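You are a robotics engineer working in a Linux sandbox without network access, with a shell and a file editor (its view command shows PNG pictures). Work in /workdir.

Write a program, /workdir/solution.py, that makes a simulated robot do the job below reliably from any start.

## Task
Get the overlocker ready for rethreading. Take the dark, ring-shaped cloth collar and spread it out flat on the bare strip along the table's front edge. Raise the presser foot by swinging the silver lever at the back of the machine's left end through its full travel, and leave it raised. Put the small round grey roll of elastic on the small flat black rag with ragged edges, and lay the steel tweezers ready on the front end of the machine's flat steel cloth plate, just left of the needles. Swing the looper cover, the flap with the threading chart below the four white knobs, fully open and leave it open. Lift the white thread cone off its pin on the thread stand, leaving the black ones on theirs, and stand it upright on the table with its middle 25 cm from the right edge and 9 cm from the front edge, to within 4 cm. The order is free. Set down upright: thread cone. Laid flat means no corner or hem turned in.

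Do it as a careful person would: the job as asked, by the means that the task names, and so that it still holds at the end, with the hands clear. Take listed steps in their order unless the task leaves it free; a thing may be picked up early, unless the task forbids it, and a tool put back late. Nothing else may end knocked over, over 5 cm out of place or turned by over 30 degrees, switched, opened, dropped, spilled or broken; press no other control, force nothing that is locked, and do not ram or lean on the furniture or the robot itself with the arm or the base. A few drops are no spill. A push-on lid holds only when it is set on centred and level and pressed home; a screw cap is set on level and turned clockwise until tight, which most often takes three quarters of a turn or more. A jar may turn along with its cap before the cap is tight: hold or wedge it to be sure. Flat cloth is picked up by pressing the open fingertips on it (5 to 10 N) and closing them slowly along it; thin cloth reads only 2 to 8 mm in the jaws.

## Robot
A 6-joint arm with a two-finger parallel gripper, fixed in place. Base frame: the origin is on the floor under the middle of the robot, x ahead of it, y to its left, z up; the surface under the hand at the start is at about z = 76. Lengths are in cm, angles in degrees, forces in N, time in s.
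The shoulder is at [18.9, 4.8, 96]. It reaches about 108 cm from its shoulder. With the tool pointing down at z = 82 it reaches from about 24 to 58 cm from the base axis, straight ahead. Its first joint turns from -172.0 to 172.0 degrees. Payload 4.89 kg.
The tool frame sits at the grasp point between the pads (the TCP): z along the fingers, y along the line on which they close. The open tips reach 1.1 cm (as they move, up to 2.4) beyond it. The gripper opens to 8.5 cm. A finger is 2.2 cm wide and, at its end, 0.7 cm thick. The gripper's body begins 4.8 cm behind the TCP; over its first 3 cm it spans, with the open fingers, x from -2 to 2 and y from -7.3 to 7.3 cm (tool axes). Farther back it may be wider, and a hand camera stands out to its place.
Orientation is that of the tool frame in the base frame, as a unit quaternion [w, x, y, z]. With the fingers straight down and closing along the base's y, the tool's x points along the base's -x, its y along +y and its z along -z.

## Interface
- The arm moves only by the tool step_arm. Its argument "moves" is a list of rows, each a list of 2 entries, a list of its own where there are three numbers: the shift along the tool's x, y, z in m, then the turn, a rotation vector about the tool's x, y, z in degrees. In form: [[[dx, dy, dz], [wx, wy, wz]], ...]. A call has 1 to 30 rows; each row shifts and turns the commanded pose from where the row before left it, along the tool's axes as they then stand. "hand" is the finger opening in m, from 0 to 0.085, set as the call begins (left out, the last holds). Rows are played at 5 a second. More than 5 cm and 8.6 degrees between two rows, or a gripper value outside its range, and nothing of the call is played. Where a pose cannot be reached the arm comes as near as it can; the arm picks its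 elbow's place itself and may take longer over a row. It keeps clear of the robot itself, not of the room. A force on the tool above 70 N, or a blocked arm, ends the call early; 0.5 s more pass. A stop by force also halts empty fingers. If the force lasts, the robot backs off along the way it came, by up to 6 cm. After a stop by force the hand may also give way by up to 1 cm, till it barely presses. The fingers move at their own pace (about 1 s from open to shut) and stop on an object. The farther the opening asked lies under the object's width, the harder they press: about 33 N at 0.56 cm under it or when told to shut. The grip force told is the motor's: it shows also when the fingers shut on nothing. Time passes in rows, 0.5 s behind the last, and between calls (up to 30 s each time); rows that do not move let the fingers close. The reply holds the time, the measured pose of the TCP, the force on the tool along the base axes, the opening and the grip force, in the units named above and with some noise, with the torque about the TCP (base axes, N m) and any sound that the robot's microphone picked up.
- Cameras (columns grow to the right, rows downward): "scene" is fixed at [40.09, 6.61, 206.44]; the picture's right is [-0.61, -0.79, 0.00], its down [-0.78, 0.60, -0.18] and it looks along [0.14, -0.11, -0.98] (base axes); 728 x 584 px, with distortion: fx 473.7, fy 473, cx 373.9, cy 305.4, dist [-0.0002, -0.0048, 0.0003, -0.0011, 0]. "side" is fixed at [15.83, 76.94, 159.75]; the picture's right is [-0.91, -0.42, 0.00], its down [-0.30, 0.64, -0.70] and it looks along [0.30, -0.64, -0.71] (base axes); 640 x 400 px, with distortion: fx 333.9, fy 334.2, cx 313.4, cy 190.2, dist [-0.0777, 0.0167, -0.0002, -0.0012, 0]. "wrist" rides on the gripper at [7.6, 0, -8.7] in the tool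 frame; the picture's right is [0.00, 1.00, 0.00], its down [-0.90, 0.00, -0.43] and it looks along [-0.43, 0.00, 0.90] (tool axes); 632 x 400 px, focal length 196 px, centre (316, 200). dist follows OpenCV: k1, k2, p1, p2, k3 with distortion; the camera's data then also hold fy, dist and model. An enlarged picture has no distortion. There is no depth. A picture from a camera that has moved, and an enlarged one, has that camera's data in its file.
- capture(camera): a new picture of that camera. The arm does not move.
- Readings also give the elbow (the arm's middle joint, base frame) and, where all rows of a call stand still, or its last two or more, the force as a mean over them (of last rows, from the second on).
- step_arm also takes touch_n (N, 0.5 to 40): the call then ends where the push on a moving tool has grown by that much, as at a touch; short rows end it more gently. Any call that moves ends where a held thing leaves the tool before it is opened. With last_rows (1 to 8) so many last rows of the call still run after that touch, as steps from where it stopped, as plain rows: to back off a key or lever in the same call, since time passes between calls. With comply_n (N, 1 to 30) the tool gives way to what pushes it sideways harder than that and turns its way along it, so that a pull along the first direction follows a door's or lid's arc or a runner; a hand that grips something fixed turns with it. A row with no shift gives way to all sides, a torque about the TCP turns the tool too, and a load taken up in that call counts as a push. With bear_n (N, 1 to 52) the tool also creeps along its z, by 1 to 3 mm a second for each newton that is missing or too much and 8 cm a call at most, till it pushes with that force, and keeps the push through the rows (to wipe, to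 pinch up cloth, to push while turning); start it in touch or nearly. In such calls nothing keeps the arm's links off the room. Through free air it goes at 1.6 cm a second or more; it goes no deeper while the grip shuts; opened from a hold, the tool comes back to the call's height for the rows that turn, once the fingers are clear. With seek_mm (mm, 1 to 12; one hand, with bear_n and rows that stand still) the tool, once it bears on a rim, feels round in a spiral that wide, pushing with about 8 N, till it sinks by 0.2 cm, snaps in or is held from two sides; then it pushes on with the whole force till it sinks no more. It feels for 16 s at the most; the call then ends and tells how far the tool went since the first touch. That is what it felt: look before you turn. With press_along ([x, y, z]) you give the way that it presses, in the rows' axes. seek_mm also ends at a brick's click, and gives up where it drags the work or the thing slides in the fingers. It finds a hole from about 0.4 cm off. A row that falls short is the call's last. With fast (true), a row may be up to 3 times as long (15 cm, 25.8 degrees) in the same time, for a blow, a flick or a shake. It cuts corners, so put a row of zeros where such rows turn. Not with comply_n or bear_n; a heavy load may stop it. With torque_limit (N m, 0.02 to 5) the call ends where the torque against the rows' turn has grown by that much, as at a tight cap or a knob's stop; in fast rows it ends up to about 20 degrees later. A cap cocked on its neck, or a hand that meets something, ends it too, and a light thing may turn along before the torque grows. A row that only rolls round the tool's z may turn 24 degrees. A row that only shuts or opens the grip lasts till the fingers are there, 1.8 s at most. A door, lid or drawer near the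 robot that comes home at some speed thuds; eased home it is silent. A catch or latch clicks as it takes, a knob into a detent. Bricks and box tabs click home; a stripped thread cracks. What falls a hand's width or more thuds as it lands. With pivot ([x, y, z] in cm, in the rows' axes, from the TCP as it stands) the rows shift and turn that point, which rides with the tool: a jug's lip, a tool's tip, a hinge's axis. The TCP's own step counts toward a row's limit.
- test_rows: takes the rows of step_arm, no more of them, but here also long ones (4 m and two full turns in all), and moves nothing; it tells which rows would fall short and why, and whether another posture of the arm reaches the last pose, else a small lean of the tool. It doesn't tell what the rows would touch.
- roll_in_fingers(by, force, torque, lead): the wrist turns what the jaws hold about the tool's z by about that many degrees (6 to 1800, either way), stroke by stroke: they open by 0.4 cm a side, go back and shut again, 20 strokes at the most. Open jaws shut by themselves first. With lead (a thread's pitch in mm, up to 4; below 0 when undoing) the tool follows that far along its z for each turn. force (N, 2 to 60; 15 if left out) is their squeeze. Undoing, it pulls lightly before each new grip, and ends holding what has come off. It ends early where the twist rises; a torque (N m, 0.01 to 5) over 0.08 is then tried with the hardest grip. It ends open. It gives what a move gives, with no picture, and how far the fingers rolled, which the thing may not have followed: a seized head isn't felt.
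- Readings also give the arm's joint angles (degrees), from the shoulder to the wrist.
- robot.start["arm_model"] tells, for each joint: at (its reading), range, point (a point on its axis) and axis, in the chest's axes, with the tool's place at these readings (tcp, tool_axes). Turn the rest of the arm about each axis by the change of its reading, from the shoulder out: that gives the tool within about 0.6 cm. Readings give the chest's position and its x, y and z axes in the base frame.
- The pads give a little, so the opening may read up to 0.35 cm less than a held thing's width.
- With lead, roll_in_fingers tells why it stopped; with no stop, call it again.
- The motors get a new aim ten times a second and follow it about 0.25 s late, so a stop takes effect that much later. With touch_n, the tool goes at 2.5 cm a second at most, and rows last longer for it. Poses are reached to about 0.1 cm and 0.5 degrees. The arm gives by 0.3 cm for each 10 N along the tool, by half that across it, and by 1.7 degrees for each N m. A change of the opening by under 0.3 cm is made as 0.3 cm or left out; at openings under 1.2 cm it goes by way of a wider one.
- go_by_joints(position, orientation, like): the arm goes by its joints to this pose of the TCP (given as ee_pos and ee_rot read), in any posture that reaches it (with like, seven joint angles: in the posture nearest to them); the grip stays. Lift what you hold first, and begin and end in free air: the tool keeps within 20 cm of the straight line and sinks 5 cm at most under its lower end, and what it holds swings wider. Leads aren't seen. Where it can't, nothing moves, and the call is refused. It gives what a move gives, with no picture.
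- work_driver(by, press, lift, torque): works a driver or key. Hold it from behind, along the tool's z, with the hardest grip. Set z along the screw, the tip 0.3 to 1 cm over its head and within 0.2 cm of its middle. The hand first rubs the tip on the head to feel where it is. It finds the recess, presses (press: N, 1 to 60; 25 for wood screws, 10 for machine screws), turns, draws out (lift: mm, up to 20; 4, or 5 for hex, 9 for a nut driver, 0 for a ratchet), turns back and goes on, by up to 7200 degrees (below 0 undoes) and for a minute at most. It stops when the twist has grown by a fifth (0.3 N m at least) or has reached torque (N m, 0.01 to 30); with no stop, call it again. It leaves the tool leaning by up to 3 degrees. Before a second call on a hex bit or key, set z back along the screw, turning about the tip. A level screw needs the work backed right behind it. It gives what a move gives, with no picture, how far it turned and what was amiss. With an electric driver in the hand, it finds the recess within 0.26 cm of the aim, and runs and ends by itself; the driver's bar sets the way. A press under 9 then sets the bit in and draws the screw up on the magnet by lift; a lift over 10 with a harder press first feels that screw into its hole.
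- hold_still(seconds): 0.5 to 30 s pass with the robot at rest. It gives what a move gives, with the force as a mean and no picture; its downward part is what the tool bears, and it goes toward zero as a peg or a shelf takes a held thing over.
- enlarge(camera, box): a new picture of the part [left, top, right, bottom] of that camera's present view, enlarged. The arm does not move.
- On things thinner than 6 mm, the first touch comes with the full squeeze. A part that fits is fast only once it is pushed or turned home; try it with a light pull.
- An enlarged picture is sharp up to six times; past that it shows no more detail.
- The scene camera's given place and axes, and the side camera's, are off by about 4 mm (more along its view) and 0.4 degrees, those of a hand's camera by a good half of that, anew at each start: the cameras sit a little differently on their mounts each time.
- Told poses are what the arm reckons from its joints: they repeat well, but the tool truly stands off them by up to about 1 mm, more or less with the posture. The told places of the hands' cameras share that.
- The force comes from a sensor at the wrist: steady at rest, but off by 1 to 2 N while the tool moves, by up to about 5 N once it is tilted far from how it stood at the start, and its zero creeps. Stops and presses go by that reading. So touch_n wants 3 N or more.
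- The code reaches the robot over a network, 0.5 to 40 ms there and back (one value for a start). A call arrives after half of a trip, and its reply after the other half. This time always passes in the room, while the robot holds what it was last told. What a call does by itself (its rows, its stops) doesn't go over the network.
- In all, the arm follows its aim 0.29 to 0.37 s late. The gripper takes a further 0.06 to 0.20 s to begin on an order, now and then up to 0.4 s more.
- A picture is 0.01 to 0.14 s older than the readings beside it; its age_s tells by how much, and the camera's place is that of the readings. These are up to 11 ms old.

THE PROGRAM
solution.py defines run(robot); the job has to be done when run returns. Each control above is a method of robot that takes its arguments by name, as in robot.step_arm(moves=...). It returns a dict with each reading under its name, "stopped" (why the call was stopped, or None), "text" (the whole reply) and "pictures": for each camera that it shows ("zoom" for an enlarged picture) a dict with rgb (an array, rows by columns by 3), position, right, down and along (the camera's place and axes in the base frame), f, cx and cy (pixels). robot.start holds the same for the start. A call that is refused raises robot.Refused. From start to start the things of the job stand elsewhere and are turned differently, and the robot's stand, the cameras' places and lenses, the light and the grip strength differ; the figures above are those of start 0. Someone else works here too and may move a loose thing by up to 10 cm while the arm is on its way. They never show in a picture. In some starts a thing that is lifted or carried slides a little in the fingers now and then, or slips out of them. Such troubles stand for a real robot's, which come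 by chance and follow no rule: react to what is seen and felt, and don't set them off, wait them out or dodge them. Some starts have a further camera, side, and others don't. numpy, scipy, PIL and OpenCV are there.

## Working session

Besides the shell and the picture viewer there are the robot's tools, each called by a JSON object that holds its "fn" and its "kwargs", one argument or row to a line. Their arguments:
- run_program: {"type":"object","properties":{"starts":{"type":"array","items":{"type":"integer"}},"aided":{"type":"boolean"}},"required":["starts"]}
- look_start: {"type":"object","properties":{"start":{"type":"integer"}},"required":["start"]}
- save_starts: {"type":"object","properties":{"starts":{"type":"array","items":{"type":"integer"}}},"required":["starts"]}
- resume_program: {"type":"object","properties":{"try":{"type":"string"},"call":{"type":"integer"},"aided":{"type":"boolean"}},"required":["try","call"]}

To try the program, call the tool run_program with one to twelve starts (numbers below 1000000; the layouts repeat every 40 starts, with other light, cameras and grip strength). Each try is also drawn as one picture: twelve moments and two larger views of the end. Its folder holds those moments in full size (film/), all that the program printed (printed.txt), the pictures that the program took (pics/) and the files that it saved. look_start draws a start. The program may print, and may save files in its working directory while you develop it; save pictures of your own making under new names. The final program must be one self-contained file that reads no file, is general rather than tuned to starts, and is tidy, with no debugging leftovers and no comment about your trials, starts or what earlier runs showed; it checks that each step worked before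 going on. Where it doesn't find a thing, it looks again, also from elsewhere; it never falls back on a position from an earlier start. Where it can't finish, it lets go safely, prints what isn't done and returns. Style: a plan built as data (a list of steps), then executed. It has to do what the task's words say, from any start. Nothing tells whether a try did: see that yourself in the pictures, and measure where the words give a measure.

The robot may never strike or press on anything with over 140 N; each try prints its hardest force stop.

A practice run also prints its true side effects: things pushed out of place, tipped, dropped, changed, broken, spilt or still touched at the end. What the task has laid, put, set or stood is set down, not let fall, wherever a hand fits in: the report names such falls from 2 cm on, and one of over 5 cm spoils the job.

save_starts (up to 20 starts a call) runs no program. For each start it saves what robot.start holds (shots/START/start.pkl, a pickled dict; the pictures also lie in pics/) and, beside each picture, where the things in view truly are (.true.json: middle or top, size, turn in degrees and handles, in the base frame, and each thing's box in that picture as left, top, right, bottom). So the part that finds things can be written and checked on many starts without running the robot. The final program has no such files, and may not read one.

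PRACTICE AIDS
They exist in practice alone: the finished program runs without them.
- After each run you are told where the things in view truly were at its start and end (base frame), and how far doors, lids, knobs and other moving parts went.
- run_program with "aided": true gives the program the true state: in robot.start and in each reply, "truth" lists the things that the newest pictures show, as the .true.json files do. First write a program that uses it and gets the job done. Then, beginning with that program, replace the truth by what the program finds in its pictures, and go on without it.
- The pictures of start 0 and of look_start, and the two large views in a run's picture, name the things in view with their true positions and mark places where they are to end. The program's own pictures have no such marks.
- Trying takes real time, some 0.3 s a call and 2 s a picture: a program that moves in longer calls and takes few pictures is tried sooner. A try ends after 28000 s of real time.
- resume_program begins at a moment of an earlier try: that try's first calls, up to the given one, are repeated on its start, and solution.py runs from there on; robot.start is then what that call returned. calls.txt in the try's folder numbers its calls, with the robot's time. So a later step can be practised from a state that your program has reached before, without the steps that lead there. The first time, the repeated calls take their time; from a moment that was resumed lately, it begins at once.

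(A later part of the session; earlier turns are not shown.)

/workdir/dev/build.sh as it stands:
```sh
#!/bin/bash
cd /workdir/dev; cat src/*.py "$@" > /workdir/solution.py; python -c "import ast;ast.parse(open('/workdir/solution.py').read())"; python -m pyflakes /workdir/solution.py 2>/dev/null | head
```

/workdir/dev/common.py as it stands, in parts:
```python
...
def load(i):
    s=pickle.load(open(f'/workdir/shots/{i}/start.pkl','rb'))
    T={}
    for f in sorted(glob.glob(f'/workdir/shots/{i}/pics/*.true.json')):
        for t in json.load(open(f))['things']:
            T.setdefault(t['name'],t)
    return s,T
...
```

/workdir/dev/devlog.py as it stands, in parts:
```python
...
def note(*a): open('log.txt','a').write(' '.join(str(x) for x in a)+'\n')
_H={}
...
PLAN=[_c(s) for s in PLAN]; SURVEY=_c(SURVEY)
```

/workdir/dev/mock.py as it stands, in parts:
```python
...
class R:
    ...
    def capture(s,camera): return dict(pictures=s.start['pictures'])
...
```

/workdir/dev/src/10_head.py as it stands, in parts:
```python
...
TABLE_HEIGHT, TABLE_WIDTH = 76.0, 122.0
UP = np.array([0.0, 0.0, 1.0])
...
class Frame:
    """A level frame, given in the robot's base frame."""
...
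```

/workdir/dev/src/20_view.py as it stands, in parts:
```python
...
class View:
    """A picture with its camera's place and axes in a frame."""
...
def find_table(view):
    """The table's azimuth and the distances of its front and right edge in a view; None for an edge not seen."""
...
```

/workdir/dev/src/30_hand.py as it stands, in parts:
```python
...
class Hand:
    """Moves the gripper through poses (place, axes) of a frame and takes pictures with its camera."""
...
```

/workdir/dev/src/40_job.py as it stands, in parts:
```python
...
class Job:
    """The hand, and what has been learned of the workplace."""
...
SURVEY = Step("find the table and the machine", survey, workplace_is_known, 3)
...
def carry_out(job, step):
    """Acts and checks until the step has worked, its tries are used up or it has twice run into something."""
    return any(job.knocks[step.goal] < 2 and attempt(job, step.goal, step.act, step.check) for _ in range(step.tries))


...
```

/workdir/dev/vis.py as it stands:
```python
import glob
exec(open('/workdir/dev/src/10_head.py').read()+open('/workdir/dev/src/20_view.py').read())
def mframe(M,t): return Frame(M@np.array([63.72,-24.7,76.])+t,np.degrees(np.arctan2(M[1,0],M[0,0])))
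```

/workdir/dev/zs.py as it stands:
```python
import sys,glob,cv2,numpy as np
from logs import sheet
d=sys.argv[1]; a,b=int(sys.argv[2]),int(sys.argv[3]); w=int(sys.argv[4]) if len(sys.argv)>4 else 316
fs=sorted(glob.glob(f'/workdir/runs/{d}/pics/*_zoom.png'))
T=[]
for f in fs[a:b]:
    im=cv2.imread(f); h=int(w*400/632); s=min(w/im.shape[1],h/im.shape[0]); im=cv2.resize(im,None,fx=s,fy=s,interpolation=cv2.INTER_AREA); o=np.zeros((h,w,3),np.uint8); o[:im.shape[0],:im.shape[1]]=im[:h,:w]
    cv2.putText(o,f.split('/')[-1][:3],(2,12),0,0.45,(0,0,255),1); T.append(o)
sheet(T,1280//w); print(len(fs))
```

View /workdir/dev/m.png

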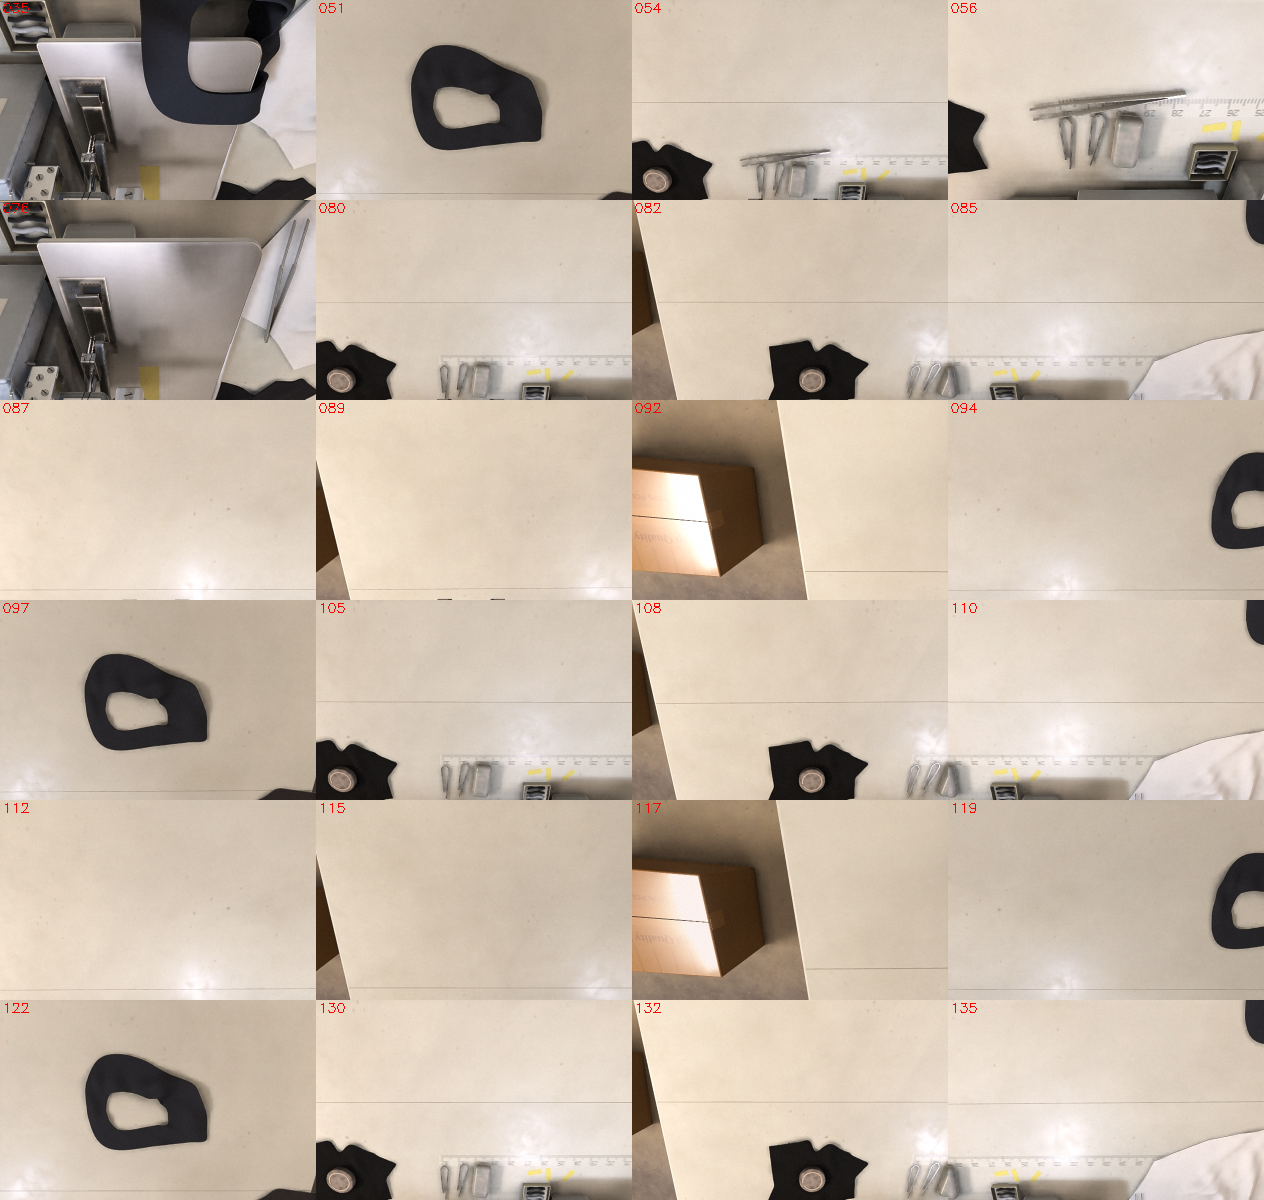

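```bash
cd /workdir/dev; cat > h12.py <<'E'

# harness: stop after the first tweezers attempt, with pictures
_lower=Hand.lower; _rel=Hand.release; _grip=Hand.grip; _H['tw']=False
def _snap(h,txt):
    if _H['tw']:
        h.robot.capture(camera='wrist'); note('SNAP',txt)
def _l(self,*a,**k):
    _snap(self,'before lower'); r=_lower(self,*a,**k); _snap(self,'after lower'); return r
def _r(self,*a,**k):
    r=_rel(self,*a,**k); _snap(self,'released'); return r
def _g(self,*a,**k):
    r=_grip(self,*a,**k); _snap(self,'gripped'); return r
_carry=Hand.carry_low
def _cl(self,*a,**k):
    _snap(self,'lifted'); return _carry(self,*a,**k)
Hand.lower,Hand.release,Hand.grip,Hand.carry_low=_l,_r,_g,_cl
def run(robot):
    job=Job(robot)
    carry_out(job,SURVEY)
    for step in PLAN[:2]: carry_out(job,step)
    _H['tw']=True
    carry_out(job,PLAN[2]._replace(tries=1))
E
./build.sh devlog.py h12.py
cat > t_tab2.py <<'E'
from vis import *
import pickle,sys,json
for s in sys.argv[1:]:
    S=pickle.load(open(f'/workdir/shots/{s}/start.pkl','rb'))
    print(s,find_table(View(S['pictures']['scene'],Frame(TABLE_HEIGHT*UP))), S['ee_pos'])
E
python t_tab2.py 412 12 452 492 532 572 20 460 500 540 580; cat common.py
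```

```text
412 (np.float64(8.881784197001252e-16), np.float64(21.849999999991372), np.float64(-129.35000000000002)) [55.51, 14.49, 119.63]
12 (np.float64(0.4500000000000013), np.float64(22.94999999999131), np.float64(-39.850000000005124)) [49.59, 21.0, 117.51]
452 (np.float64(-0.1999999999999993), np.float64(21.54999999999139), np.float64(-39.150000000005164)) [47.75, 18.38, 123.83]
492 (np.float64(0.10000000000000098), np.float64(22.04999999999136), np.float64(-39.850000000005124)) [39.69, 18.99, 114.52]
532 (np.float64(-0.049999999999999156), np.float64(21.749999999991378), np.float64(-39.05000000000517)) [40.23, 28.91, 119.63]
572 (np.float64(8.881784197001252e-16), np.float64(21.949999999991366), np.float64(-37.85000000000524)) [50.92, -2.92, 115.65]
20 (np.float64(0.2500000000000011), np.float64(23.149999999991298), np.float64(-39.650000000005136)) [43.69, 18.47, 114.84]
460 (np.float64(8.881784197001252e-16), np.float64(21.849999999991372), np.float64(-39.55000000000514)) [44.04, 18.07, 123.83]
500 (np.float64(0.10000000000000098), np.float64(22.24999999999135), np.float64(-38.35000000000521)) [54.78, -13.15, 118.41]
540 (np.float64(-0.0999999999999992), np.float64(21.949999999991366), np.float64(-38.15000000000522)) [55.56, -7.62, 119.63]
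580 (np.float64(8.881784197001252e-16), np.float64(21.54999999999139), np.float64(-39.05000000000517)) [44.4, -31.82, 114.96]
import pickle, json, glob, os, numpy as np, cv2
def load(i):
    s=pickle.load(open(f'/workdir/shots/{i}/start.pkl','rb'))
    T={}
    for f in sorted(glob.glob(f'/workdir/shots/{i}/pics/*.true.json')):
        for t in json.load(open(f))['things']:
            T.setdefault(t['name'],t)
    return s,T
def table_pose(T):
    """(yaw, t): base = Rz(yaw) @ model + t ; model = start-0 base coords"""
    t=T['sewing table front']; a=np.radians(t['yaw']+90)
    R=Rz(a); return a, np.array(t['top'])-R@np.array([35.5,-9,76.])
def Rz(a):
    c,s=np.cos(a),np.sin(a); return np.array([[c,-s,0],[s,c,0],[0,0,1.]])
def to_model(T,p):
    a,t=table_pose(T); return (np.asarray(p,float)-t)@Rz(a)
def cam(f):
    c=json.load(open(f[:-4]+'.json'))
    for k in ('position','right','down','along'): c[k]=np.array(c[k])
    c['rgb']=cv2.imread(f)[:,:,::-1].copy(); return c
def ray(c,u,v):
    x=(u-c['cx'])/c['f']; y=(v-c['cy'])/c.get('fy',c['f'])
    if 'dist' in c:
        x,y=cv2.undistortPoints(np.array([[[x,y]]],float),np.eye(3),np.array(c['dist'],float))[0,0]
    d=c['right']*x+c['down']*y+c['along']; return d/np.linalg.norm(d)
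def proj(c,P):
    P=np.atleast_2d(np.asarray(P,float))-c['position']; z=P@c['along']; x=P@c['right']/z; y=P@c['down']/z
    if 'dist' in c:
        k1,k2,p1,p2,k3=c['dist']; r=x*x+y*y; g=1+k1*r+k2*r*r+k3*r**3
        x,y=x*g+2*p1*x*y+p2*(r+2*x*x), y*g+p1*(r+2*y*y)+2*p2*x*y
    return np.c_[c['cx']+c['f']*x,c['cy']+c.get('fy',c['f'])*y]
def tri(rays):
    A=np.zeros((3,3));b=np.zeros(3)
    for o,d in rays:
        M=np.eye(3)-np.outer(d,d);A+=M;b+=M@o
    p=np.linalg.solve(A,b)
    return p,[round(float(np.linalg.norm(np.cross(p-o,d))),2) for o,d in rays]
def ortho(c,x0,x1,y0,y1,z,res,M=np.eye(3),t=np.zeros(3),grid=0):
    """top view, +x up, +y left"""
    xs=np.arange(x1,x0,-res); ys=np.arange(y1,y0,-res)
    X,Y=np.meshgrid(xs,ys,indexing='ij'); P=np.c_[X.ravel(),Y.ravel(),np.full(X.size,z)]@M.T+t
    uv=proj(c,P).reshape(*X.shape,2).astype(np.float32)
    im=cv2.remap(np.ascontiguousarray(c['rgb'][:,:,::-1]),uv[...,0],uv[...,1],cv2.INTER_LINEAR)
    if grid:
        for x in np.arange(np.ceil(x0/grid)*grid,x1,grid):
            r=int(round((x1-x)/res)); im[min(r,len(im)-1),::4]=(0,0,255); cv2.putText(im,'%g'%x,(0,r),0,0.4,(0,0,255))
        for y in np.arange(np.ceil(y0/grid)*grid,y1,grid):
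            r=int(round((y1-y)/res)); im[::4,min(r,im.shape[1]-1)]=(0,0,255); cv2.putText(im,'%g'%y,(r,12),0,0.4,(0,0,255))
    return im
```

{"fn": "run_program", "kwargs": {
  "starts": [406,439]
}}

```text
start 406: the program ran to its end; ended at 153 s after 98 calls; force stops 0; side effects: none; picture: runs/050_start406/film.png
truly, at the start (base frame, cm): collar middle [68.3, -6.9, 80.2], its own corners [[66.8, -4.3, 76.1], [65.1, -11.4, 77.1], [71.8, -11.6, 82.6], [73.8, -2.5, 76.3]], 67% lying open; sewing table front top [40.5, -14.0, 76.0], turned -90.0 degrees; foot lifter lever middle [88.0, -10.2, 95.0], turned to -0.0 degrees (shut 0.0, open 40.0); elastic roll middle [48.2, -33.4, 76.6], turned -60.0 degrees; rag middle [65.3, -52.3, 76.2], its own corners [[63.2, -43.6, 76.1], [60.4, -58.9, 76.2], [71.0, -59.8, 76.1], [69.4, -45.1, 76.1]], 100% lying open; tweezers middle [62.2, -32.4, 76.4], turned -82.0 degrees; cloth plate top [71.0, -12.0, 82.5], turned -90.0 degrees; looper cover middle [71.7, -28.3, 84.5], turned to -0.0 degrees (shut 0.0, open 80.0); part-used thread cone middle [83.2, -62.4, 98.4], turned -30.0 degrees; lamp head middle [70.2, -17.2, 108.6], turned to 0.0 degrees (shut -50.0, open 50.0)
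truly, at the end (base frame, cm): collar middle [42.6, 16.7, 76.3], its own corners [[38.5, 23.1, 76.2], [35.9, 11.6, 76.1], [47.4, 10.8, 76.1], [47.2, 26.3, 76.1]], 100% lying open; sewing table front top [40.5, -14.0, 76.0], turned -90.0 degrees; foot lifter lever middle [88.0, -10.2, 95.0], turned to -0.0 degrees (shut 0.0, open 40.0); elastic roll middle [65.5, -52.2, 76.7], turned -54.0 degrees; rag middle [65.2, -53.2, 76.1], its own corners [[63.1, -44.5, 76.2], [60.4, -59.9, 76.1], [71.0, -60.7, 76.1], [69.3, -46.0, 76.1]], 100% lying open; tweezers middle [71.1, -11.7, 82.9], turned -122.0 degrees; cloth plate top [71.0, -12.0, 82.5], turned -90.0 degrees; looper cover middle [71.7, -28.3, 84.5], turned to -0.0 degrees (shut 0.0, open 80.0); part-used thread cone middle [83.2, -62.4, 98.4], turned -30.0 degrees; lamp head middle [70.2, -17.2, 108.6], turned to 0.0 degrees (shut -50.0, open 50.0); left needle tension knob middle [70.8, -24.9, 93.7], turned to 0.0 degrees (shut -120.0, open 120.0); tweezers arm middle [70.7, -11.2, 82.9], turned to -0.0 degrees (shut 0.0, open 4.0); needle bar middle [74.1, -16.6, 87.6], slid to 0.0 (shut 0.0, open 2.0); right needle tension knob middle [70.8, -28.1, 93.7], turned to 0.0 degrees (shut -120.0, open 120.0); upper looper tension knob middle [70.8, -31.3, 93.7], turned to 0.0 degrees (shut -120.0, open 120.0); cloth trimming middle [67.2, -21.8, 76.6]
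truly, parts that move: foot lifter lever turns from 0 (shut) to 40 (open) degrees: -0 at the start, -0 to -0 on the way, -0 at the end; looper cover turns from 0 (shut) to 80 (open) degrees: -0 at the start, -0 to -0 on the way, -0 at the end; lamp head turns from -50 (shut) to 50 (open) degrees: 0 at the start, 0 to 0 on the way, 0 at the end; needle bar slides from 0 (shut) to 20 (open) mm: 0 at the start, 0 to 0 on the way, 0 at the end; left needle tension knob turns from -120 (shut) to 120 (open) degrees: 0 at the start, 0 to 0 on the way, 0 at the end; right needle tension knob turns from -120 (shut) to 120 (open) degrees: 0 at the start, 0 to 0 on the way, 0 at the end; upper looper tension knob turns from -120 (shut) to 120 (open) degrees: 0 at the start, 0 to 0 on the way, 0 at the end; lower looper tension knob turns from -120 (shut) to 120 (open) degrees: 0 at the start, 0 to 0 on the way, 0 at the end
put the roll of elastic on the rag: Trouble('the fingers closed to 0.00 cm, which is not the thing')

start 439: the program ran to its end; ended at 88 s after 58 calls; force stops 0; side effects: none; picture: runs/050_start439/film.png
truly, at the start (base frame, cm): collar middle [68.3, -6.9, 80.2], its own corners [[66.8, -4.3, 76.1], [65.1, -11.4, 77.1], [71.8, -11.6, 82.6], [73.8, -2.5, 76.3]], 67% lying open; sewing table front top [40.5, -14.0, 76.0], turned -90.0 degrees; foot lifter lever middle [88.0, -10.2, 95.0], turned to -0.0 degrees (shut 0.0, open 40.0); elastic roll middle [49.8, -31.0, 76.6], turned 97.0 degrees; rag middle [65.3, -52.3, 76.2], its own corners [[63.2, -43.6, 76.1], [60.4, -58.9, 76.2], [71.0, -59.8, 76.1], [69.4, -45.1, 76.1]], 100% lying open; tweezers middle [62.2, -32.4, 76.4], turned -82.0 degrees; cloth plate top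 [71.0, -12.0, 82.5], turned -90.0 degrees; looper cover middle [71.7, -28.3, 84.5], turned to -0.0 degrees (shut 0.0, open 80.0); part-used thread cone middle [83.2, -62.4, 98.4], turned -30.0 degrees; lamp head middle [70.2, -17.2, 108.6], turned to 0.0 degrees (shut -50.0, open 50.0); left needle tension knob middle [70.8, -24.9, 93.7], turned to 0.0 degrees (shut -120.0, open 120.0); lamp neck middle [79.7, -28.2, 105.2], turned to 0.0 degrees (shut -25.0, open 70.0); right needle tension knob middle [70.8, -28.1, 93.7], turned to 0.0 degrees (shut -120.0, open 120.0); upper looper tension knob middle [70.8, -31.3, 93.7], turned to 0.0 degrees (shut -120.0, open 120.0); lower looper tension knob middle [70.8, -34.5, 93.7], turned to 0.0 degrees (shut -120.0, open 120.0); foot pressure screw middle [80.8, -16.0, 100.6], turned to 0.0 degrees (shut -180.0, open 180.0)
truly, at the end (base frame, cm): collar middle [41.0, 15.9, 76.3], its own corners [[36.9, 22.2, 76.3], [34.5, 10.8, 76.1], [45.8, 9.8, 76.1], [45.6, 25.3, 76.1]], 100% lying open; sewing table front top [40.5, -14.0, 76.0], turned -90.0 degrees; foot lifter lever middle [88.0, -10.2, 95.0], turned to -0.0 degrees (shut 0.0, open 40.0); elastic roll middle [65.3, -52.2, 76.7], turned 97.0 degrees; rag middle [65.2, -52.5, 76.1], its own corners [[63.2, -43.8, 76.1], [60.3, -59.1, 76.2], [70.9, -60.1, 76.1], [69.4, -45.4, 76.1]], 100% lying open; tweezers middle [54.1, -31.0, 76.7], turned -81.0 degrees; cloth plate top [71.0, -12.0, 82.5], turned -90.0 degrees; looper cover middle [71.7, -28.3, 84.5], turned to -0.0 degrees (shut 0.0, open 80.0); part-used thread cone middle [83.2, -62.4, 98.4], turned -30.0 degrees; lamp head middle [70.2, -17.2, 108.6], turned to 0.0 degrees (shut -50.0, open 50.0);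 left needle tension knob middle [70.8, -24.9, 93.7], turned to 0.0 degrees (shut -120.0, open 120.0); right needle tension knob middle [70.8, -28.1, 93.7], turned to 0.0 degrees (shut -120.0, open 120.0); upper looper tension knob middle [70.8, -31.3, 93.7], turned to 0.0 degrees (shut -120.0, open 120.0); lower looper tension knob middle [70.8, -34.5, 93.7], turned to 0.0 degrees (shut -120.0, open 120.0); needle bar middle [74.1, -16.6, 87.6], slid to 0.0 (shut 0.0, open 2.0); tweezers arm middle [54.1, -30.8, 76.1], turned to -0.0 degrees (shut 0.0, open 4.0)
truly, parts that move: foot lifter lever turns from 0 (shut) to 40 (open) degrees: -0 at the start, -0 to -0 on the way, -0 at the end; looper cover turns from 0 (shut) to 80 (open) degrees: -0 at the start, -0 to -0 on the way, -0 at the end; lamp head turns from -50 (shut) to 50 (open) degrees: 0 at the start, 0 to 0 on the way, 0 at the end; left needle tension knob turns from -120 (shut) to 120 (open) degrees: 0 at the start, 0 to 0 on the way, 0 at the end; lamp neck turns from -25 (shut) to 70 (open) degrees: 0 at the start, 0 to 0 on the way, 0 at the end; right needle tension knob turns from -120 (shut) to 120 (open) degrees: 0 at the start, 0 to 0 on the way, 0 at the end; upper looper tension knob turns from -120 (shut) to 120 (open) degrees: 0 at the start, 0 to 0 on the way, 0 at the end; lower looper tension knob turns from -120 (shut) to 120 (open) degrees: 0 at the start, 0 to 0 on the way, 0 at the end
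lay the tweezers on the cloth plate: Trouble('stopped in row 5: the held thing left the tool; the commanded pose is now the measured one')
```

```bash
cd /workdir/runs; for s in 406 439; do echo == $s; awk '/STEP lay the tw/{p=1} p' 050_start$s/log.txt | cut -c1-200; done; ls 050_start406/pics | tail -30 | tr '\n' ' '; cd ../dev; python zs.py 048_start439 8 16; cp m.png m2.png
```

```text
== 406
STEP lay the tweezers on the cloth plate
      play 12 None  [-14.11  -2.1   28.37] F [-0.2, 0.1, 0.0] op 0.0 t 115.8 
    find_tweezers #16 (array([-6.89, -2.79,  0.  ]), array([-0.15,  0.99,  0.  ]))
      play 3 None  [-8.93 -2.82 17.66] F [-0.4, -0.2, 0.2] op 0.0 t 117.6 
    find_tweezers #17 (array([-6.96, -2.57,  0.  ]), array([-0.14,  0.99,  0.  ]))
      play 11 2.2  [-7.55  2.02  5.04] F [-0.2, -0.1, 0.1] op 2.2 t 120.8 
      play 7 None {'touch_n': 4.0} [-7.65  2.08  2.49] F [-0.1, -0.2, 0.2] op 2.2 t 122.9 
      play 4 0.0  [-7.65  2.08  2.5 ] F [-0.3, 0.0, 0.1] op 0.32 t 125.0 
SNAP gripped
    pick_tweezers #17 4.7
      play 7 None  [-13.34   2.08   5.99] F [-0.2, -0.1, -0.2] op 0.32 t 127.0 
SNAP lifted
      play 7 None  [-17.92  14.06   5.97] F [-0.2, -0.4, 0.2] op 0.32 t 129.1 
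      play 28 None  [-9.97 18.96 11.44] F [-0.5, 0.5, -0.5] op 0.32 t 135.5 
      play 5 None  [ 3.68 23.   11.4 ] F [-0.3, 0.8, -0.3] op 0.32 t 137.2 
SNAP before lower
      play 12 None {'touch_n': 3} [ 3.71 22.98  8.9 ] F [-0.3, 0.7, 0.3] op 0.32 t 139.9 stopped in row 11: the force on the tool changed by as much as was ask
SNAP after lower
      play 1 None  [ 3.7  22.96  9.  ] F [-0.3, 0.9, -0.3] op 0.32 t 140.8 
      play 3 1.8  [ 3.73 22.96  9.14] F [0.1, 0.5, 2.1] op 1.8 t 142.2 
SNAP released
      play 3 None  [ 2.38 23.79 12.59] F [-0.7, 1.0, -0.6] op 1.8 t 143.5 
      play 21 None  [-17.97  13.97   6.05] F [-0.3, -0.2, 0.1] op 1.8 t 148.3 
      play 4 None  [-18.04  19.03  22.01] F [-0.3, 0.0, -0.2] op 1.8 t 149.8 
      play 5 None  [-0.9  17.9  19.58] F [-0.7, 0.8, 0.1] op 1.8 t 151.4 
      play 4 None  [-18.05  18.9   21.92] F [0.0, 0.5, 0.3] op 1.8 t 152.9 
    find_tweezers #18 (array([ 2.04, 18.23,  6.5 ]), array([0.51, 0.86, 0.  ]))
CHECK lay the tweezers on the cloth plate True
== 439
STEP lay the tweezers on the cloth plate
      play 12 None  [-14.17  -2.06  28.4 ] F [0.2, 0.1, 0.4] op 2.44 t 65.1 
    find_tweezers #10 (array([-6.89, -2.69,  0.  ]), array([-0.16,  0.99,  0.  ]))
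      play 3 None  [-8.93 -2.68 17.67] F [0.9, -0.9, 0.3] op 2.44 t 67.3 
    find_tweezers #11 (array([-6.92, -2.82,  0.  ]), array([-0.17,  0.99,  0.  ]))
      play 11 2.2  [-7.65  1.8   5.1 ] F [0.2, 0.4, 0.4] op 2.11 t 70.7 
      play 7 None {'touch_n': 4.0} [-7.71  1.74  2.46] F [0.3, 0.1, 0.8] op 2.11 t 72.8 
      play 4 0.0  [-7.71  1.74  2.45] F [0.3, 0.2, 1.0] op 0.32 t 74.7 
SNAP gripped
    pick_tweezers #11 4.7
      play 7 None  [-13.31   1.77   5.97] F [1.1, 0.0, 0.3] op 0.32 t 76.8 
SNAP lifted
      play 7 None  [-16.41   9.74   5.95] F [0.6, 0.0, 0.1] op 0.0 t 78.3 stopped in row 5: the held thing left the tool; the commanded pose is 
      play 2 None  [-16.39   9.75   5.97] F [0.6, -0.2, 0.4] op 0.0 t 79.4 
      play 3 2.5  [-16.39   9.75   5.97] F [0.6, -0.1, 0.2] op 2.48 t 81.1 
SNAP released
      play 9 None {'touch_n': 15} [-16.42   9.78  14.92] F [0.5, 0.1, -0.1] op 2.48 t 85.5 
      play 10 None  [-17.02   9.8   24.06] F [0.4, 0.0, 0.2] op 2.48 t 88.2 
036_zoom.json 036_zoom.png 048_zoom.json 048_zoom.png 052_zoom.json 052_zoom.png 068_zoom.json 068_zoom.png 076_zoom.json 076_zoom.png 083_zoom.json 083_zoom.png 091_zoom.json 091_zoom.png 093_zoom.json 093_zoom.png 095_zoom.json 095_zoom.png 100_wrist.json 100_wrist.png 102_wrist.json 102_wrist.png 108_wrist.json 108_wrist.png 110_wrist.json 110_wrist.png 113_wrist.json 113_wrist.png 119_zoom.json 119_zoom.png 73
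```

View /workdir/dev/m2.png

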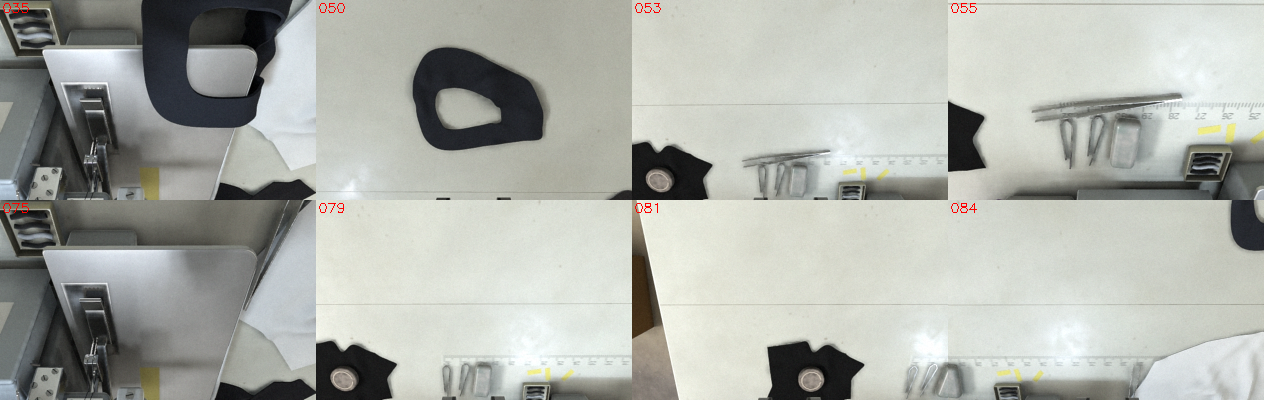

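```bash
cd /workdir/dev; cat > h13.py <<'E'

def run(robot):
    print(robot.start['text'][:600])
    robot.capture(camera='wrist')
    robot.capture(camera='side')
E
./build.sh h13.py; cd ../runs; python - <<'E'
import cv2,numpy as np
T=[cv2.imread(f'050_start406/pics/{n}_wrist.png') for n in (100,102,108,110,113)]+[cv2.imread(f) for f in sorted(__import__('glob').glob('050_start439/pics/*_wrist.png'))[-2:-1]]
cv2.imwrite('/workdir/dev/m.png',np.vstack([np.hstack(T[k:k+2]) for k in (0,2,4)]))
E
```

```text
(no output)
```

View /workdir/dev/m.png

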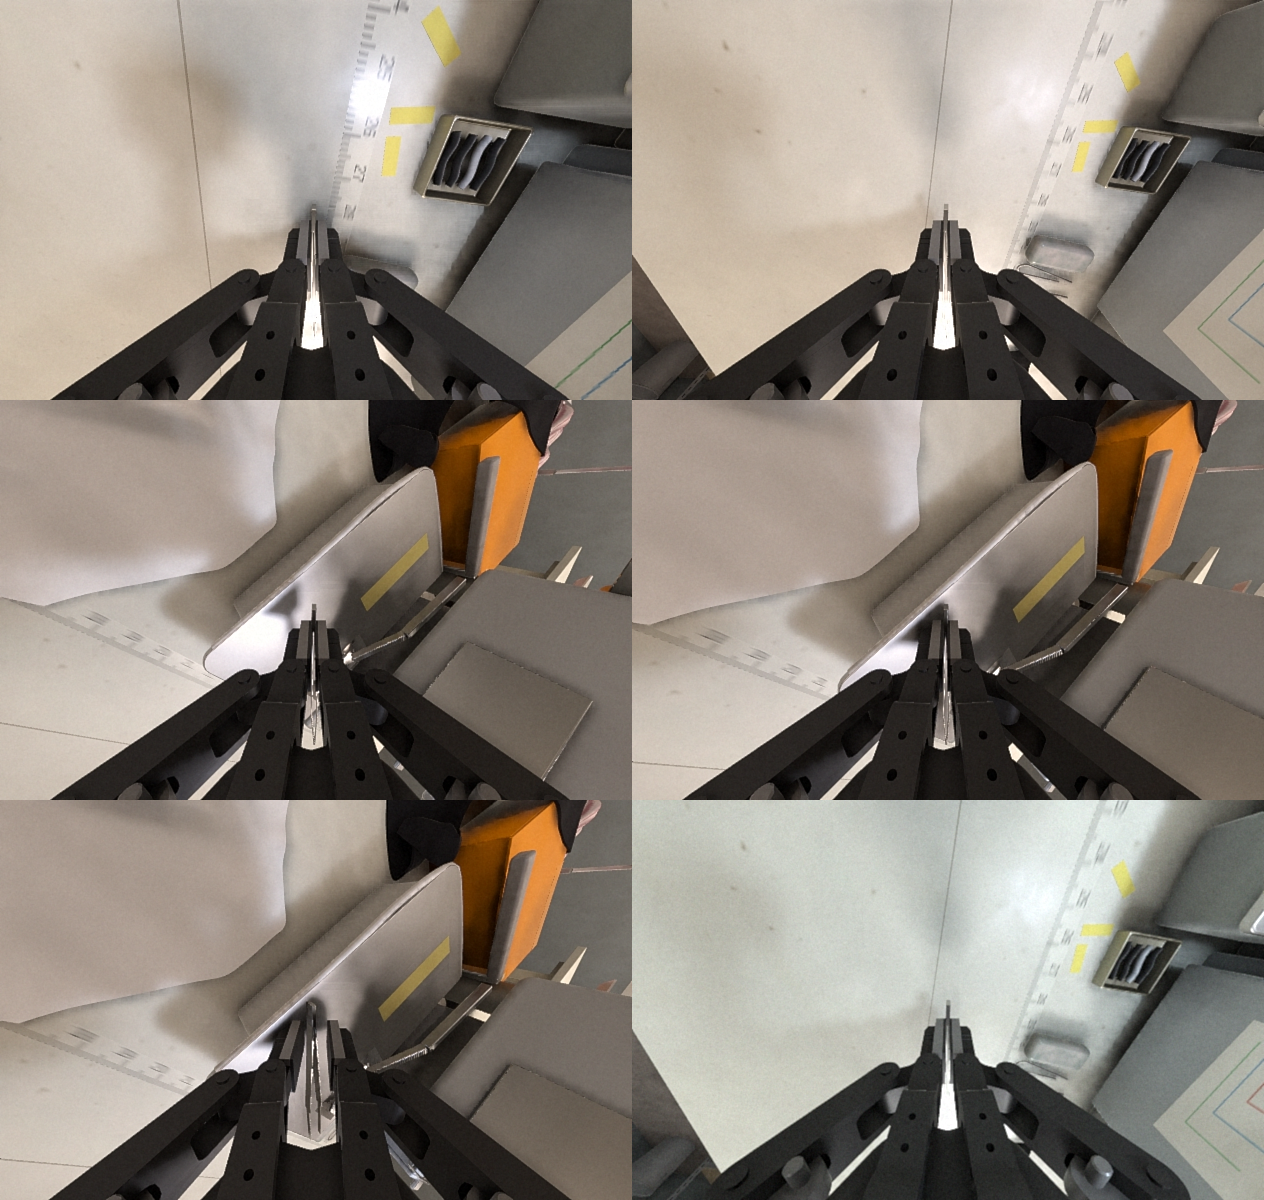

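{"fn": "resume_program", "kwargs": {
  "try": "048_start406",
  "call": 52
}}

```text
start 406: the program ran to its end; ended at 91 s after 2 calls; force stops 0; side effects: tweezers is still touched; tweezers arm is still touched; picture: runs/051_start406/film.png
truly, at the start (base frame, cm): collar middle [68.3, -6.9, 80.2], its own corners [[66.8, -4.3, 76.1], [65.1, -11.4, 77.1], [71.8, -11.6, 82.6], [73.8, -2.5, 76.3]], 67% lying open; sewing table front top [40.5, -14.0, 76.0], turned -90.0 degrees; foot lifter lever middle [88.0, -10.2, 95.0], turned to -0.0 degrees (shut 0.0, open 40.0); elastic roll middle [48.2, -33.4, 76.6], turned -60.0 degrees; rag middle [65.3, -52.3, 76.2], its own corners [[63.2, -43.6, 76.1], [60.4, -58.9, 76.2], [71.0, -59.8, 76.1], [69.4, -45.1, 76.1]], 100% lying open; tweezers middle [62.2, -32.4, 76.4], turned -82.0 degrees; cloth plate top [71.0, -12.0, 82.5], turned -90.0 degrees; looper cover middle [71.7, -28.3, 84.5], turned to -0.0 degrees (shut 0.0, open 80.0); part-used thread cone middle [83.2, -62.4, 98.4], turned -30.0 degrees; lamp head middle [70.2, -17.2, 108.6], turned to 0.0 degrees (shut -50.0, open 50.0)
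truly, at the end (base frame, cm): collar middle [40.9, 18.3, 76.3], its own corners [[36.8, 24.6, 76.3], [34.4, 13.1, 76.1], [45.8, 12.4, 76.1], [45.4, 27.9, 76.1]], 100% lying open; sewing table front top [40.5, -14.0, 76.0], turned -90.0 degrees; foot lifter lever middle [88.0, -10.2, 95.0], turned to -0.0 degrees (shut 0.0, open 40.0); elastic roll middle [65.6, -52.2, 76.7], turned -60.0 degrees; rag middle [65.3, -52.3, 76.1], its own corners [[63.2, -43.6, 76.1], [60.3, -58.9, 76.2], [71.0, -59.8, 76.1], [69.4, -45.1, 76.1]], 100% lying open; tweezers middle [76.0, -3.4, 85.6], turned -125.0 degrees; cloth plate top [71.0, -12.0, 82.5], turned -90.0 degrees; looper cover middle [71.7, -28.3, 84.5], turned to -0.0 degrees (shut 0.0, open 80.0); part-used thread cone middle [83.2, -62.4, 98.4], turned -30.0 degrees; tweezers arm middle [76.0, -3.1, 85.5], turned to 4.4 degrees (shut 0.0, open 4.0); needle bar middle [74.1, -16.6, 87.6], slid to 0.0 (shut 0.0, open 2.0); presser foot middle [79.9, -16.6, 84.7], slid to -0.0 (shut 0.0, open 0.8); foot pressure screw middle [80.8, -16.0, 100.6], turned to 0.0 degrees (shut -180.0, open 180.0); cloth trimming middle [68.8, -21.8, 76.6]; trimmings tray middle [68.4, -21.8, 76.6], turned -90.0 degrees; left needle tension knob middle [70.8, -24.9, 93.7], turned to 0.0 degrees (shut -120.0, open 120.0)
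truly, parts that move: foot lifter lever turns from 0 (shut) to 40 (open) degrees: -0 at the start, -0 to -0 on the way, -0 at the end; looper cover turns from 0 (shut) to 80 (open) degrees: -0 at the start, -0 to -0 on the way, -0 at the end; lamp head turns from -50 (shut) to 50 (open) degrees: 0 at the start, 0 to 0 on the way, 0 at the end; needle bar slides from 0 (shut) to 20 (open) mm: 0 at the start, 0 to 0 on the way, 0 at the end; left needle tension knob turns from -120 (shut) to 120 (open) degrees: 0 at the start, 0 to 0 on the way, 0 at the end; right needle tension knob turns from -120 (shut) to 120 (open) degrees: 0 at the start, 0 to 0 on the way, 0 at the end; upper looper tension knob turns from -120 (shut) to 120 (open) degrees: 0 at the start, 0 to 0 on the way, 0 at the end; lower looper tension knob turns from -120 (shut) to 120 (open) degrees: 0 at the start, 0 to 0 on the way, 0 at the end
clock: 90.6
ee_pos: [72.44, -6.83, 87.45]
ee_rot: [0.238, 0.845, 0.46, 0.13]
force: [-0.3, 1.0, -0.3]
moment: [-0.1, -0.03, -0.07]
opening: 0.44
grasp_force: 24.7
joint angles: [-13.9, 28.8, 0.0, 111.5, 170.4, 99.8, 106.4]
elbow: [26.08, -4.19, 133.21]
joints allow a turn about the tool's z of: [60.0, -280.0]
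chest position: [0.01, 0.01, 96.01]
chest axes: [[1.0, 0.0, 0.0], [0.0, 1.0, 0.0], [0.0, 0.0, 1.0]]
```

{"fn": "resume_program", "kwargs": {
  "try": "048_start406",
  "call": 49
}}

```text
start 406: the program ran to its end; ended at 81 s after 2 calls; force stops 0; side effects: tweezers is still touched; tweezers arm is still touched; picture: runs/052_start406/film.png
truly, at the start (base frame, cm): collar middle [68.3, -6.9, 80.2], its own corners [[66.8, -4.3, 76.1], [65.1, -11.4, 77.1], [71.8, -11.6, 82.6], [73.8, -2.5, 76.3]], 67% lying open; sewing table front top [40.5, -14.0, 76.0], turned -90.0 degrees; foot lifter lever middle [88.0, -10.2, 95.0], turned to -0.0 degrees (shut 0.0, open 40.0); elastic roll middle [48.2, -33.4, 76.6], turned -60.0 degrees; rag middle [65.3, -52.3, 76.2], its own corners [[63.2, -43.6, 76.1], [60.4, -58.9, 76.2], [71.0, -59.8, 76.1], [69.4, -45.1, 76.1]], 100% lying open; tweezers middle [62.2, -32.4, 76.4], turned -82.0 degrees; cloth plate top [71.0, -12.0, 82.5], turned -90.0 degrees; looper cover middle [71.7, -28.3, 84.5], turned to -0.0 degrees (shut 0.0, open 80.0); part-used thread cone middle [83.2, -62.4, 98.4], turned -30.0 degrees; lamp head middle [70.2, -17.2, 108.6], turned to 0.0 degrees (shut -50.0, open 50.0)
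truly, at the end (base frame, cm): collar middle [40.9, 18.3, 76.3], its own corners [[36.8, 24.6, 76.3], [34.4, 13.1, 76.1], [45.8, 12.4, 76.1], [45.4, 27.9, 76.1]], 100% lying open; sewing table front top [40.5, -14.0, 76.0], turned -90.0 degrees; foot lifter lever middle [88.0, -10.2, 95.0], turned to -0.0 degrees (shut 0.0, open 40.0); elastic roll middle [65.6, -52.2, 76.7], turned -60.0 degrees; rag middle [65.3, -52.3, 76.1], its own corners [[63.2, -43.6, 76.1], [60.3, -58.9, 76.2], [71.0, -59.8, 76.1], [69.4, -45.1, 76.1]], 100% lying open; tweezers middle [54.8, -22.9, 79.9], turned -85.0 degrees; cloth plate top [71.0, -12.0, 82.5], turned -90.0 degrees; looper cover middle [71.7, -28.3, 84.5], turned to -0.0 degrees (shut 0.0, open 80.0); part-used thread cone middle [83.2, -62.4, 98.4], turned -30.0 degrees; tweezers arm middle [54.6, -22.7, 79.9], turned to 4.4 degrees (shut 0.0, open 4.0); taped pin magnet middle [65.8, -30.5, 76.8], turned -96.0 degrees; threading wire middle [65.8, -33.7, 76.2], turned -102.0 degrees; cloth trimming middle [67.2, -21.8, 76.6]; threading wire middle [66.3, -36.4, 76.2], turned -92.0 degrees; cloth trimming middle [68.0, -21.8, 76.6]; trimmings tray middle [68.4, -21.8, 76.6], turned -90.0 degrees
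truly, parts that move: foot lifter lever turns from 0 (shut) to 40 (open) degrees: -0 at the start, -0 to -0 on the way, -0 at the end; looper cover turns from 0 (shut) to 80 (open) degrees: -0 at the start, -0 to -0 on the way, -0 at the end; lamp head turns from -50 (shut) to 50 (open) degrees: 0 at the start, 0 to 0 on the way, 0 at the end; needle bar slides from 0 (shut) to 20 (open) mm: 0 at the start, 0 to 0 on the way, 0 at the end; left needle tension knob turns from -120 (shut) to 120 (open) degrees: 0 at the start, 0 to 0 on the way, 0 at the end; right needle tension knob turns from -120 (shut) to 120 (open) degrees: 0 at the start, 0 to 0 on the way, 0 at the end; upper looper tension knob turns from -120 (shut) to 120 (open) degrees: 0 at the start, 0 to 0 on the way, 0 at the end; lower looper tension knob turns from -120 (shut) to 120 (open) degrees: 0 at the start, 0 to 0 on the way, 0 at the end
clock: 80.5
ee_pos: [55.43, -27.67, 82.03]
ee_rot: [-0.001, 0.655, 0.755, 0.001]
force: [0.3, 0.2, -0.2]
moment: [-0.04, 0.06, -0.01]
opening: 0.44
grasp_force: 24.7
joint angles: [-43.0, 25.0, 0.0, 111.2, 136.1, 89.9, 38.9]
elbow: [19.58, -11.69, 134.51]
joints allow a turn about the tool's z of: [130.0, -210.0]
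chest position: [0.01, 0.01, 96.01]
chest axes: [[1.0, 0.0, 0.0], [0.0, 1.0, 0.0], [0.0, 0.0, 1.0]]
```

{"fn": "resume_program", "kwargs": {
  "try": "048_start406",
  "call": 47
}}

```text
start 406: the program ran to its end; ended at 77 s after 2 calls; force stops 0; side effects: none; picture: runs/053_start406/film.png
truly, at the start (base frame, cm): collar middle [68.3, -6.9, 80.2], its own corners [[66.8, -4.3, 76.1], [65.1, -11.4, 77.1], [71.8, -11.6, 82.6], [73.8, -2.5, 76.3]], 67% lying open; sewing table front top [40.5, -14.0, 76.0], turned -90.0 degrees; foot lifter lever middle [88.0, -10.2, 95.0], turned to -0.0 degrees (shut 0.0, open 40.0); elastic roll middle [48.2, -33.4, 76.6], turned -60.0 degrees; rag middle [65.3, -52.3, 76.2], its own corners [[63.2, -43.6, 76.1], [60.4, -58.9, 76.2], [71.0, -59.8, 76.1], [69.4, -45.1, 76.1]], 100% lying open; tweezers middle [62.2, -32.4, 76.4], turned -82.0 degrees; cloth plate top [71.0, -12.0, 82.5], turned -90.0 degrees; looper cover middle [71.7, -28.3, 84.5], turned to -0.0 degrees (shut 0.0, open 80.0); part-used thread cone middle [83.2, -62.4, 98.4], turned -30.0 degrees; lamp head middle [70.2, -17.2, 108.6], turned to 0.0 degrees (shut -50.0, open 50.0)
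truly, at the end (base frame, cm): collar middle [40.9, 18.3, 76.3], its own corners [[36.8, 24.6, 76.3], [34.4, 13.1, 76.1], [45.8, 12.4, 76.1], [45.4, 27.9, 76.1]], 100% lying open; sewing table front top [40.5, -14.0, 76.0], turned -90.0 degrees; foot lifter lever middle [88.0, -10.2, 95.0], turned to -0.0 degrees (shut 0.0, open 40.0); elastic roll middle [65.6, -52.2, 76.7], turned -60.0 degrees; rag middle [65.3, -52.3, 76.1], its own corners [[63.2, -43.6, 76.1], [60.3, -58.9, 76.2], [71.0, -59.8, 76.1], [69.4, -45.1, 76.1]], 100% lying open; tweezers middle [59.6, -23.1, 76.4], turned -73.0 degrees; cloth plate top [71.0, -12.0, 82.5], turned -90.0 degrees; looper cover middle [71.7, -28.3, 84.5], turned to -0.0 degrees (shut 0.0, open 80.0); part-used thread cone middle [83.2, -62.4, 98.4], turned -30.0 degrees; tweezers arm middle [59.0, -23.1, 76.4], turned to -0.0 degrees (shut 0.0, open 4.0); taped pin magnet middle [65.8, -30.5, 76.8], turned -96.0 degrees; threading wire middle [65.8, -33.7, 76.2], turned -102.0 degrees; cloth trimming middle [67.2, -21.8, 76.6]; cloth trimming middle [68.0, -21.8, 76.6]; trimmings tray middle [68.4, -21.8, 76.6], turned -90.0 degrees; cloth trimming middle [68.8, -21.8, 76.6]
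truly, parts that move: foot lifter lever turns from 0 (shut) to 40 (open) degrees: -0 at the start, -0 to -0 on the way, -0 at the end; looper cover turns from 0 (shut) to 80 (open) degrees: -0 at the start, -0 to -0 on the way, -0 at the end; lamp head turns from -50 (shut) to 50 (open) degrees: 0 at the start, 0 to 0 on the way, 0 at the end; needle bar slides from 0 (shut) to 20 (open) mm: 0 at the start, 0 to 0 on the way, 0 at the end; left needle tension knob turns from -120 (shut) to 120 (open) degrees: 0 at the start, 0 to 0 on the way, 0 at the end; right needle tension knob turns from -120 (shut) to 120 (open) degrees: 0 at the start, 0 to 0 on the way, 0 at the end; upper looper tension knob turns from -120 (shut) to 120 (open) degrees: 0 at the start, 0 to 0 on the way, 0 at the end; lower looper tension knob turns from -120 (shut) to 120 (open) degrees: 0 at the start, 0 to 0 on the way, 0 at the end
clock: 76.6
ee_pos: [61.09, -27.68, 78.56]
ee_rot: [-0.001, 0.655, 0.755, 0.001]
force: [-0.1, -0.7, 0.1]
moment: [0.09, -0.02, -0.01]
opening: 2.12
grasp_force: 0.0
joint angles: [-39.3, 33.5, 0.0, 103.4, 136.8, 89.9, 42.6]
elbow: [24.58, -14.29, 131.41]
joints allow a turn about the tool's z of: [130.0, -210.0]
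chest position: [0.01, 0.01, 96.01]
chest axes: [[1.0, 0.0, 0.0], [0.0, 1.0, 0.0], [0.0, 0.0, 1.0]]
```

{"fn": "resume_program", "kwargs": {
  "try": "048_start439",
  "call": 47
}}

```text
start 439: the program ran to its end; ended at 77 s after 2 calls; force stops 0; side effects: none; picture: runs/054_start439/film.png
truly, at the start (base frame, cm): collar middle [68.3, -6.9, 80.2], its own corners [[66.8, -4.3, 76.1], [65.1, -11.4, 77.1], [71.8, -11.6, 82.6], [73.8, -2.5, 76.3]], 67% lying open; sewing table front top [40.5, -14.0, 76.0], turned -90.0 degrees; foot lifter lever middle [88.0, -10.2, 95.0], turned to -0.0 degrees (shut 0.0, open 40.0); elastic roll middle [49.8, -31.0, 76.6], turned 97.0 degrees; rag middle [65.3, -52.3, 76.2], its own corners [[63.2, -43.6, 76.1], [60.4, -58.9, 76.2], [71.0, -59.8, 76.1], [69.4, -45.1, 76.1]], 100% lying open; tweezers middle [62.2, -32.4, 76.4], turned -82.0 degrees; cloth plate top [71.0, -12.0, 82.5], turned -90.0 degrees; looper cover middle [71.7, -28.3, 84.5], turned to -0.0 degrees (shut 0.0, open 80.0); part-used thread cone middle [83.2, -62.4, 98.4], turned -30.0 degrees; lamp head middle [70.2, -17.2, 108.6], turned to 0.0 degrees (shut -50.0, open 50.0); left needle tension knob middle [70.8, -24.9, 93.7], turned to 0.0 degrees (shut -120.0, open 120.0); lamp neck middle [79.7, -28.2, 105.2], turned to 0.0 degrees (shut -25.0, open 70.0); right needle tension knob middle [70.8, -28.1, 93.7], turned to 0.0 degrees (shut -120.0, open 120.0); upper looper tension knob middle [70.8, -31.3, 93.7], turned to 0.0 degrees (shut -120.0, open 120.0); lower looper tension knob middle [70.8, -34.5, 93.7], turned to 0.0 degrees (shut -120.0, open 120.0); foot pressure screw middle [80.8, -16.0, 100.6], turned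 to 0.0 degrees (shut -180.0, open 180.0)
truly, at the end (base frame, cm): collar middle [41.1, 16.6, 76.3], its own corners [[36.9, 22.7, 76.1], [34.7, 11.1, 76.1], [46.0, 10.9, 76.1], [45.3, 26.4, 76.1]], 100% lying open; sewing table front top [40.5, -14.0, 76.0], turned -90.0 degrees; foot lifter lever middle [88.0, -10.2, 95.0], turned to -0.0 degrees (shut 0.0, open 40.0); elastic roll middle [65.4, -52.4, 76.7], turned 99.0 degrees; rag middle [65.1, -52.6, 76.2], its own corners [[63.2, -44.0, 76.1], [60.2, -59.2, 76.2], [70.8, -60.2, 76.1], [69.4, -45.6, 76.1]], 100% lying open; tweezers middle [61.1, -25.8, 76.4], turned -79.0 degrees; cloth plate top [71.0, -12.0, 82.5], turned -90.0 degrees; looper cover middle [71.7, -28.3, 84.5], turned to -0.0 degrees (shut 0.0, open 80.0); part-used thread cone middle [83.2, -62.4, 98.4], turned -30.0 degrees; tweezers arm middle [60.5, -25.7, 76.4], turned to -0.0 degrees (shut 0.0, open 4.0); taped pin magnet middle [65.8, -30.5, 76.8], turned -96.0 degrees; threading wire middle [65.8, -33.7, 76.2], turned -102.0 degrees; cloth trimming middle [67.2, -21.8, 76.6]; cloth trimming middle [68.0, -21.8, 76.6]; trimmings tray middle [68.4, -21.8, 76.6], turned -90.0 degrees; cloth trimming middle [68.8, -21.8, 76.6]
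truly, parts that move: foot lifter lever turns from 0 (shut) to 40 (open) degrees: -0 at the start, -0 to -0 on the way, -0 at the end; looper cover turns from 0 (shut) to 80 (open) degrees: -0 at the start, -0 to -0 on the way, -0 at the end; lamp head turns from -50 (shut) to 50 (open) degrees: 0 at the start, 0 to 0 on the way, 0 at the end; left needle tension knob turns from -120 (shut) to 120 (open) degrees: 0 at the start, 0 to 0 on the way, 0 at the end; lamp neck turns from -25 (shut) to 70 (open) degrees: 0 at the start, 0 to 0 on the way, 0 at the end; right needle tension knob turns from -120 (shut) to 120 (open) degrees: 0 at the start, 0 to 0 on the way, 0 at the end; upper looper tension knob turns from -120 (shut) to 120 (open) degrees: 0 at the start, 0 to 0 on the way, 0 at the end; lower looper tension knob turns from -120 (shut) to 120 (open) degrees: 0 at the start, 0 to 0 on the way, 0 at the end
clock: 76.4
ee_pos: [60.95, -27.74, 78.53]
ee_rot: [0.001, 0.647, 0.763, 0.0]
force: [0.8, 0.0, 0.8]
moment: [0.0, 0.11, 0.01]
opening: 2.35
grasp_force: 0.1
joint angles: [-39.4, 33.4, 0.0, 103.8, 137.4, 90.0, 41.3]
elbow: [24.51, -14.31, 131.51]
joints allow a turn about the tool's z of: [130.0, -210.0]
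chest position: [0.01, -0.02, 96.01]
chest axes: [[1.0, 0.0, 0.0], [0.0, 1.0, 0.0], [0.0, 0.0, 1.0]]
```

```bash
cd /workdir/runs; sed -n 40,58p 048_start439/calls.txt | tr '\n' ';'
```

```text
40 65.8 s step_arm;41 65.8 s enlarge;42 69.2 s step_arm;43 69.2 s enlarge;44 71.1 s step_arm;45 71.2 s enlarge;46 74.3 s step_arm;47 76.4 s step_arm;48 78.3 s step_arm;49 80.4 s step_arm;50 82.5 s step_arm;51 88.8 s step_arm;52 90.5 s step_arm;53 93.2 s step_arm;54 94.1 s step_arm;55 95.5 s step_arm;56 96.8 s step_arm;57 101.7 s step_arm;58 103.2 s step_arm;
```

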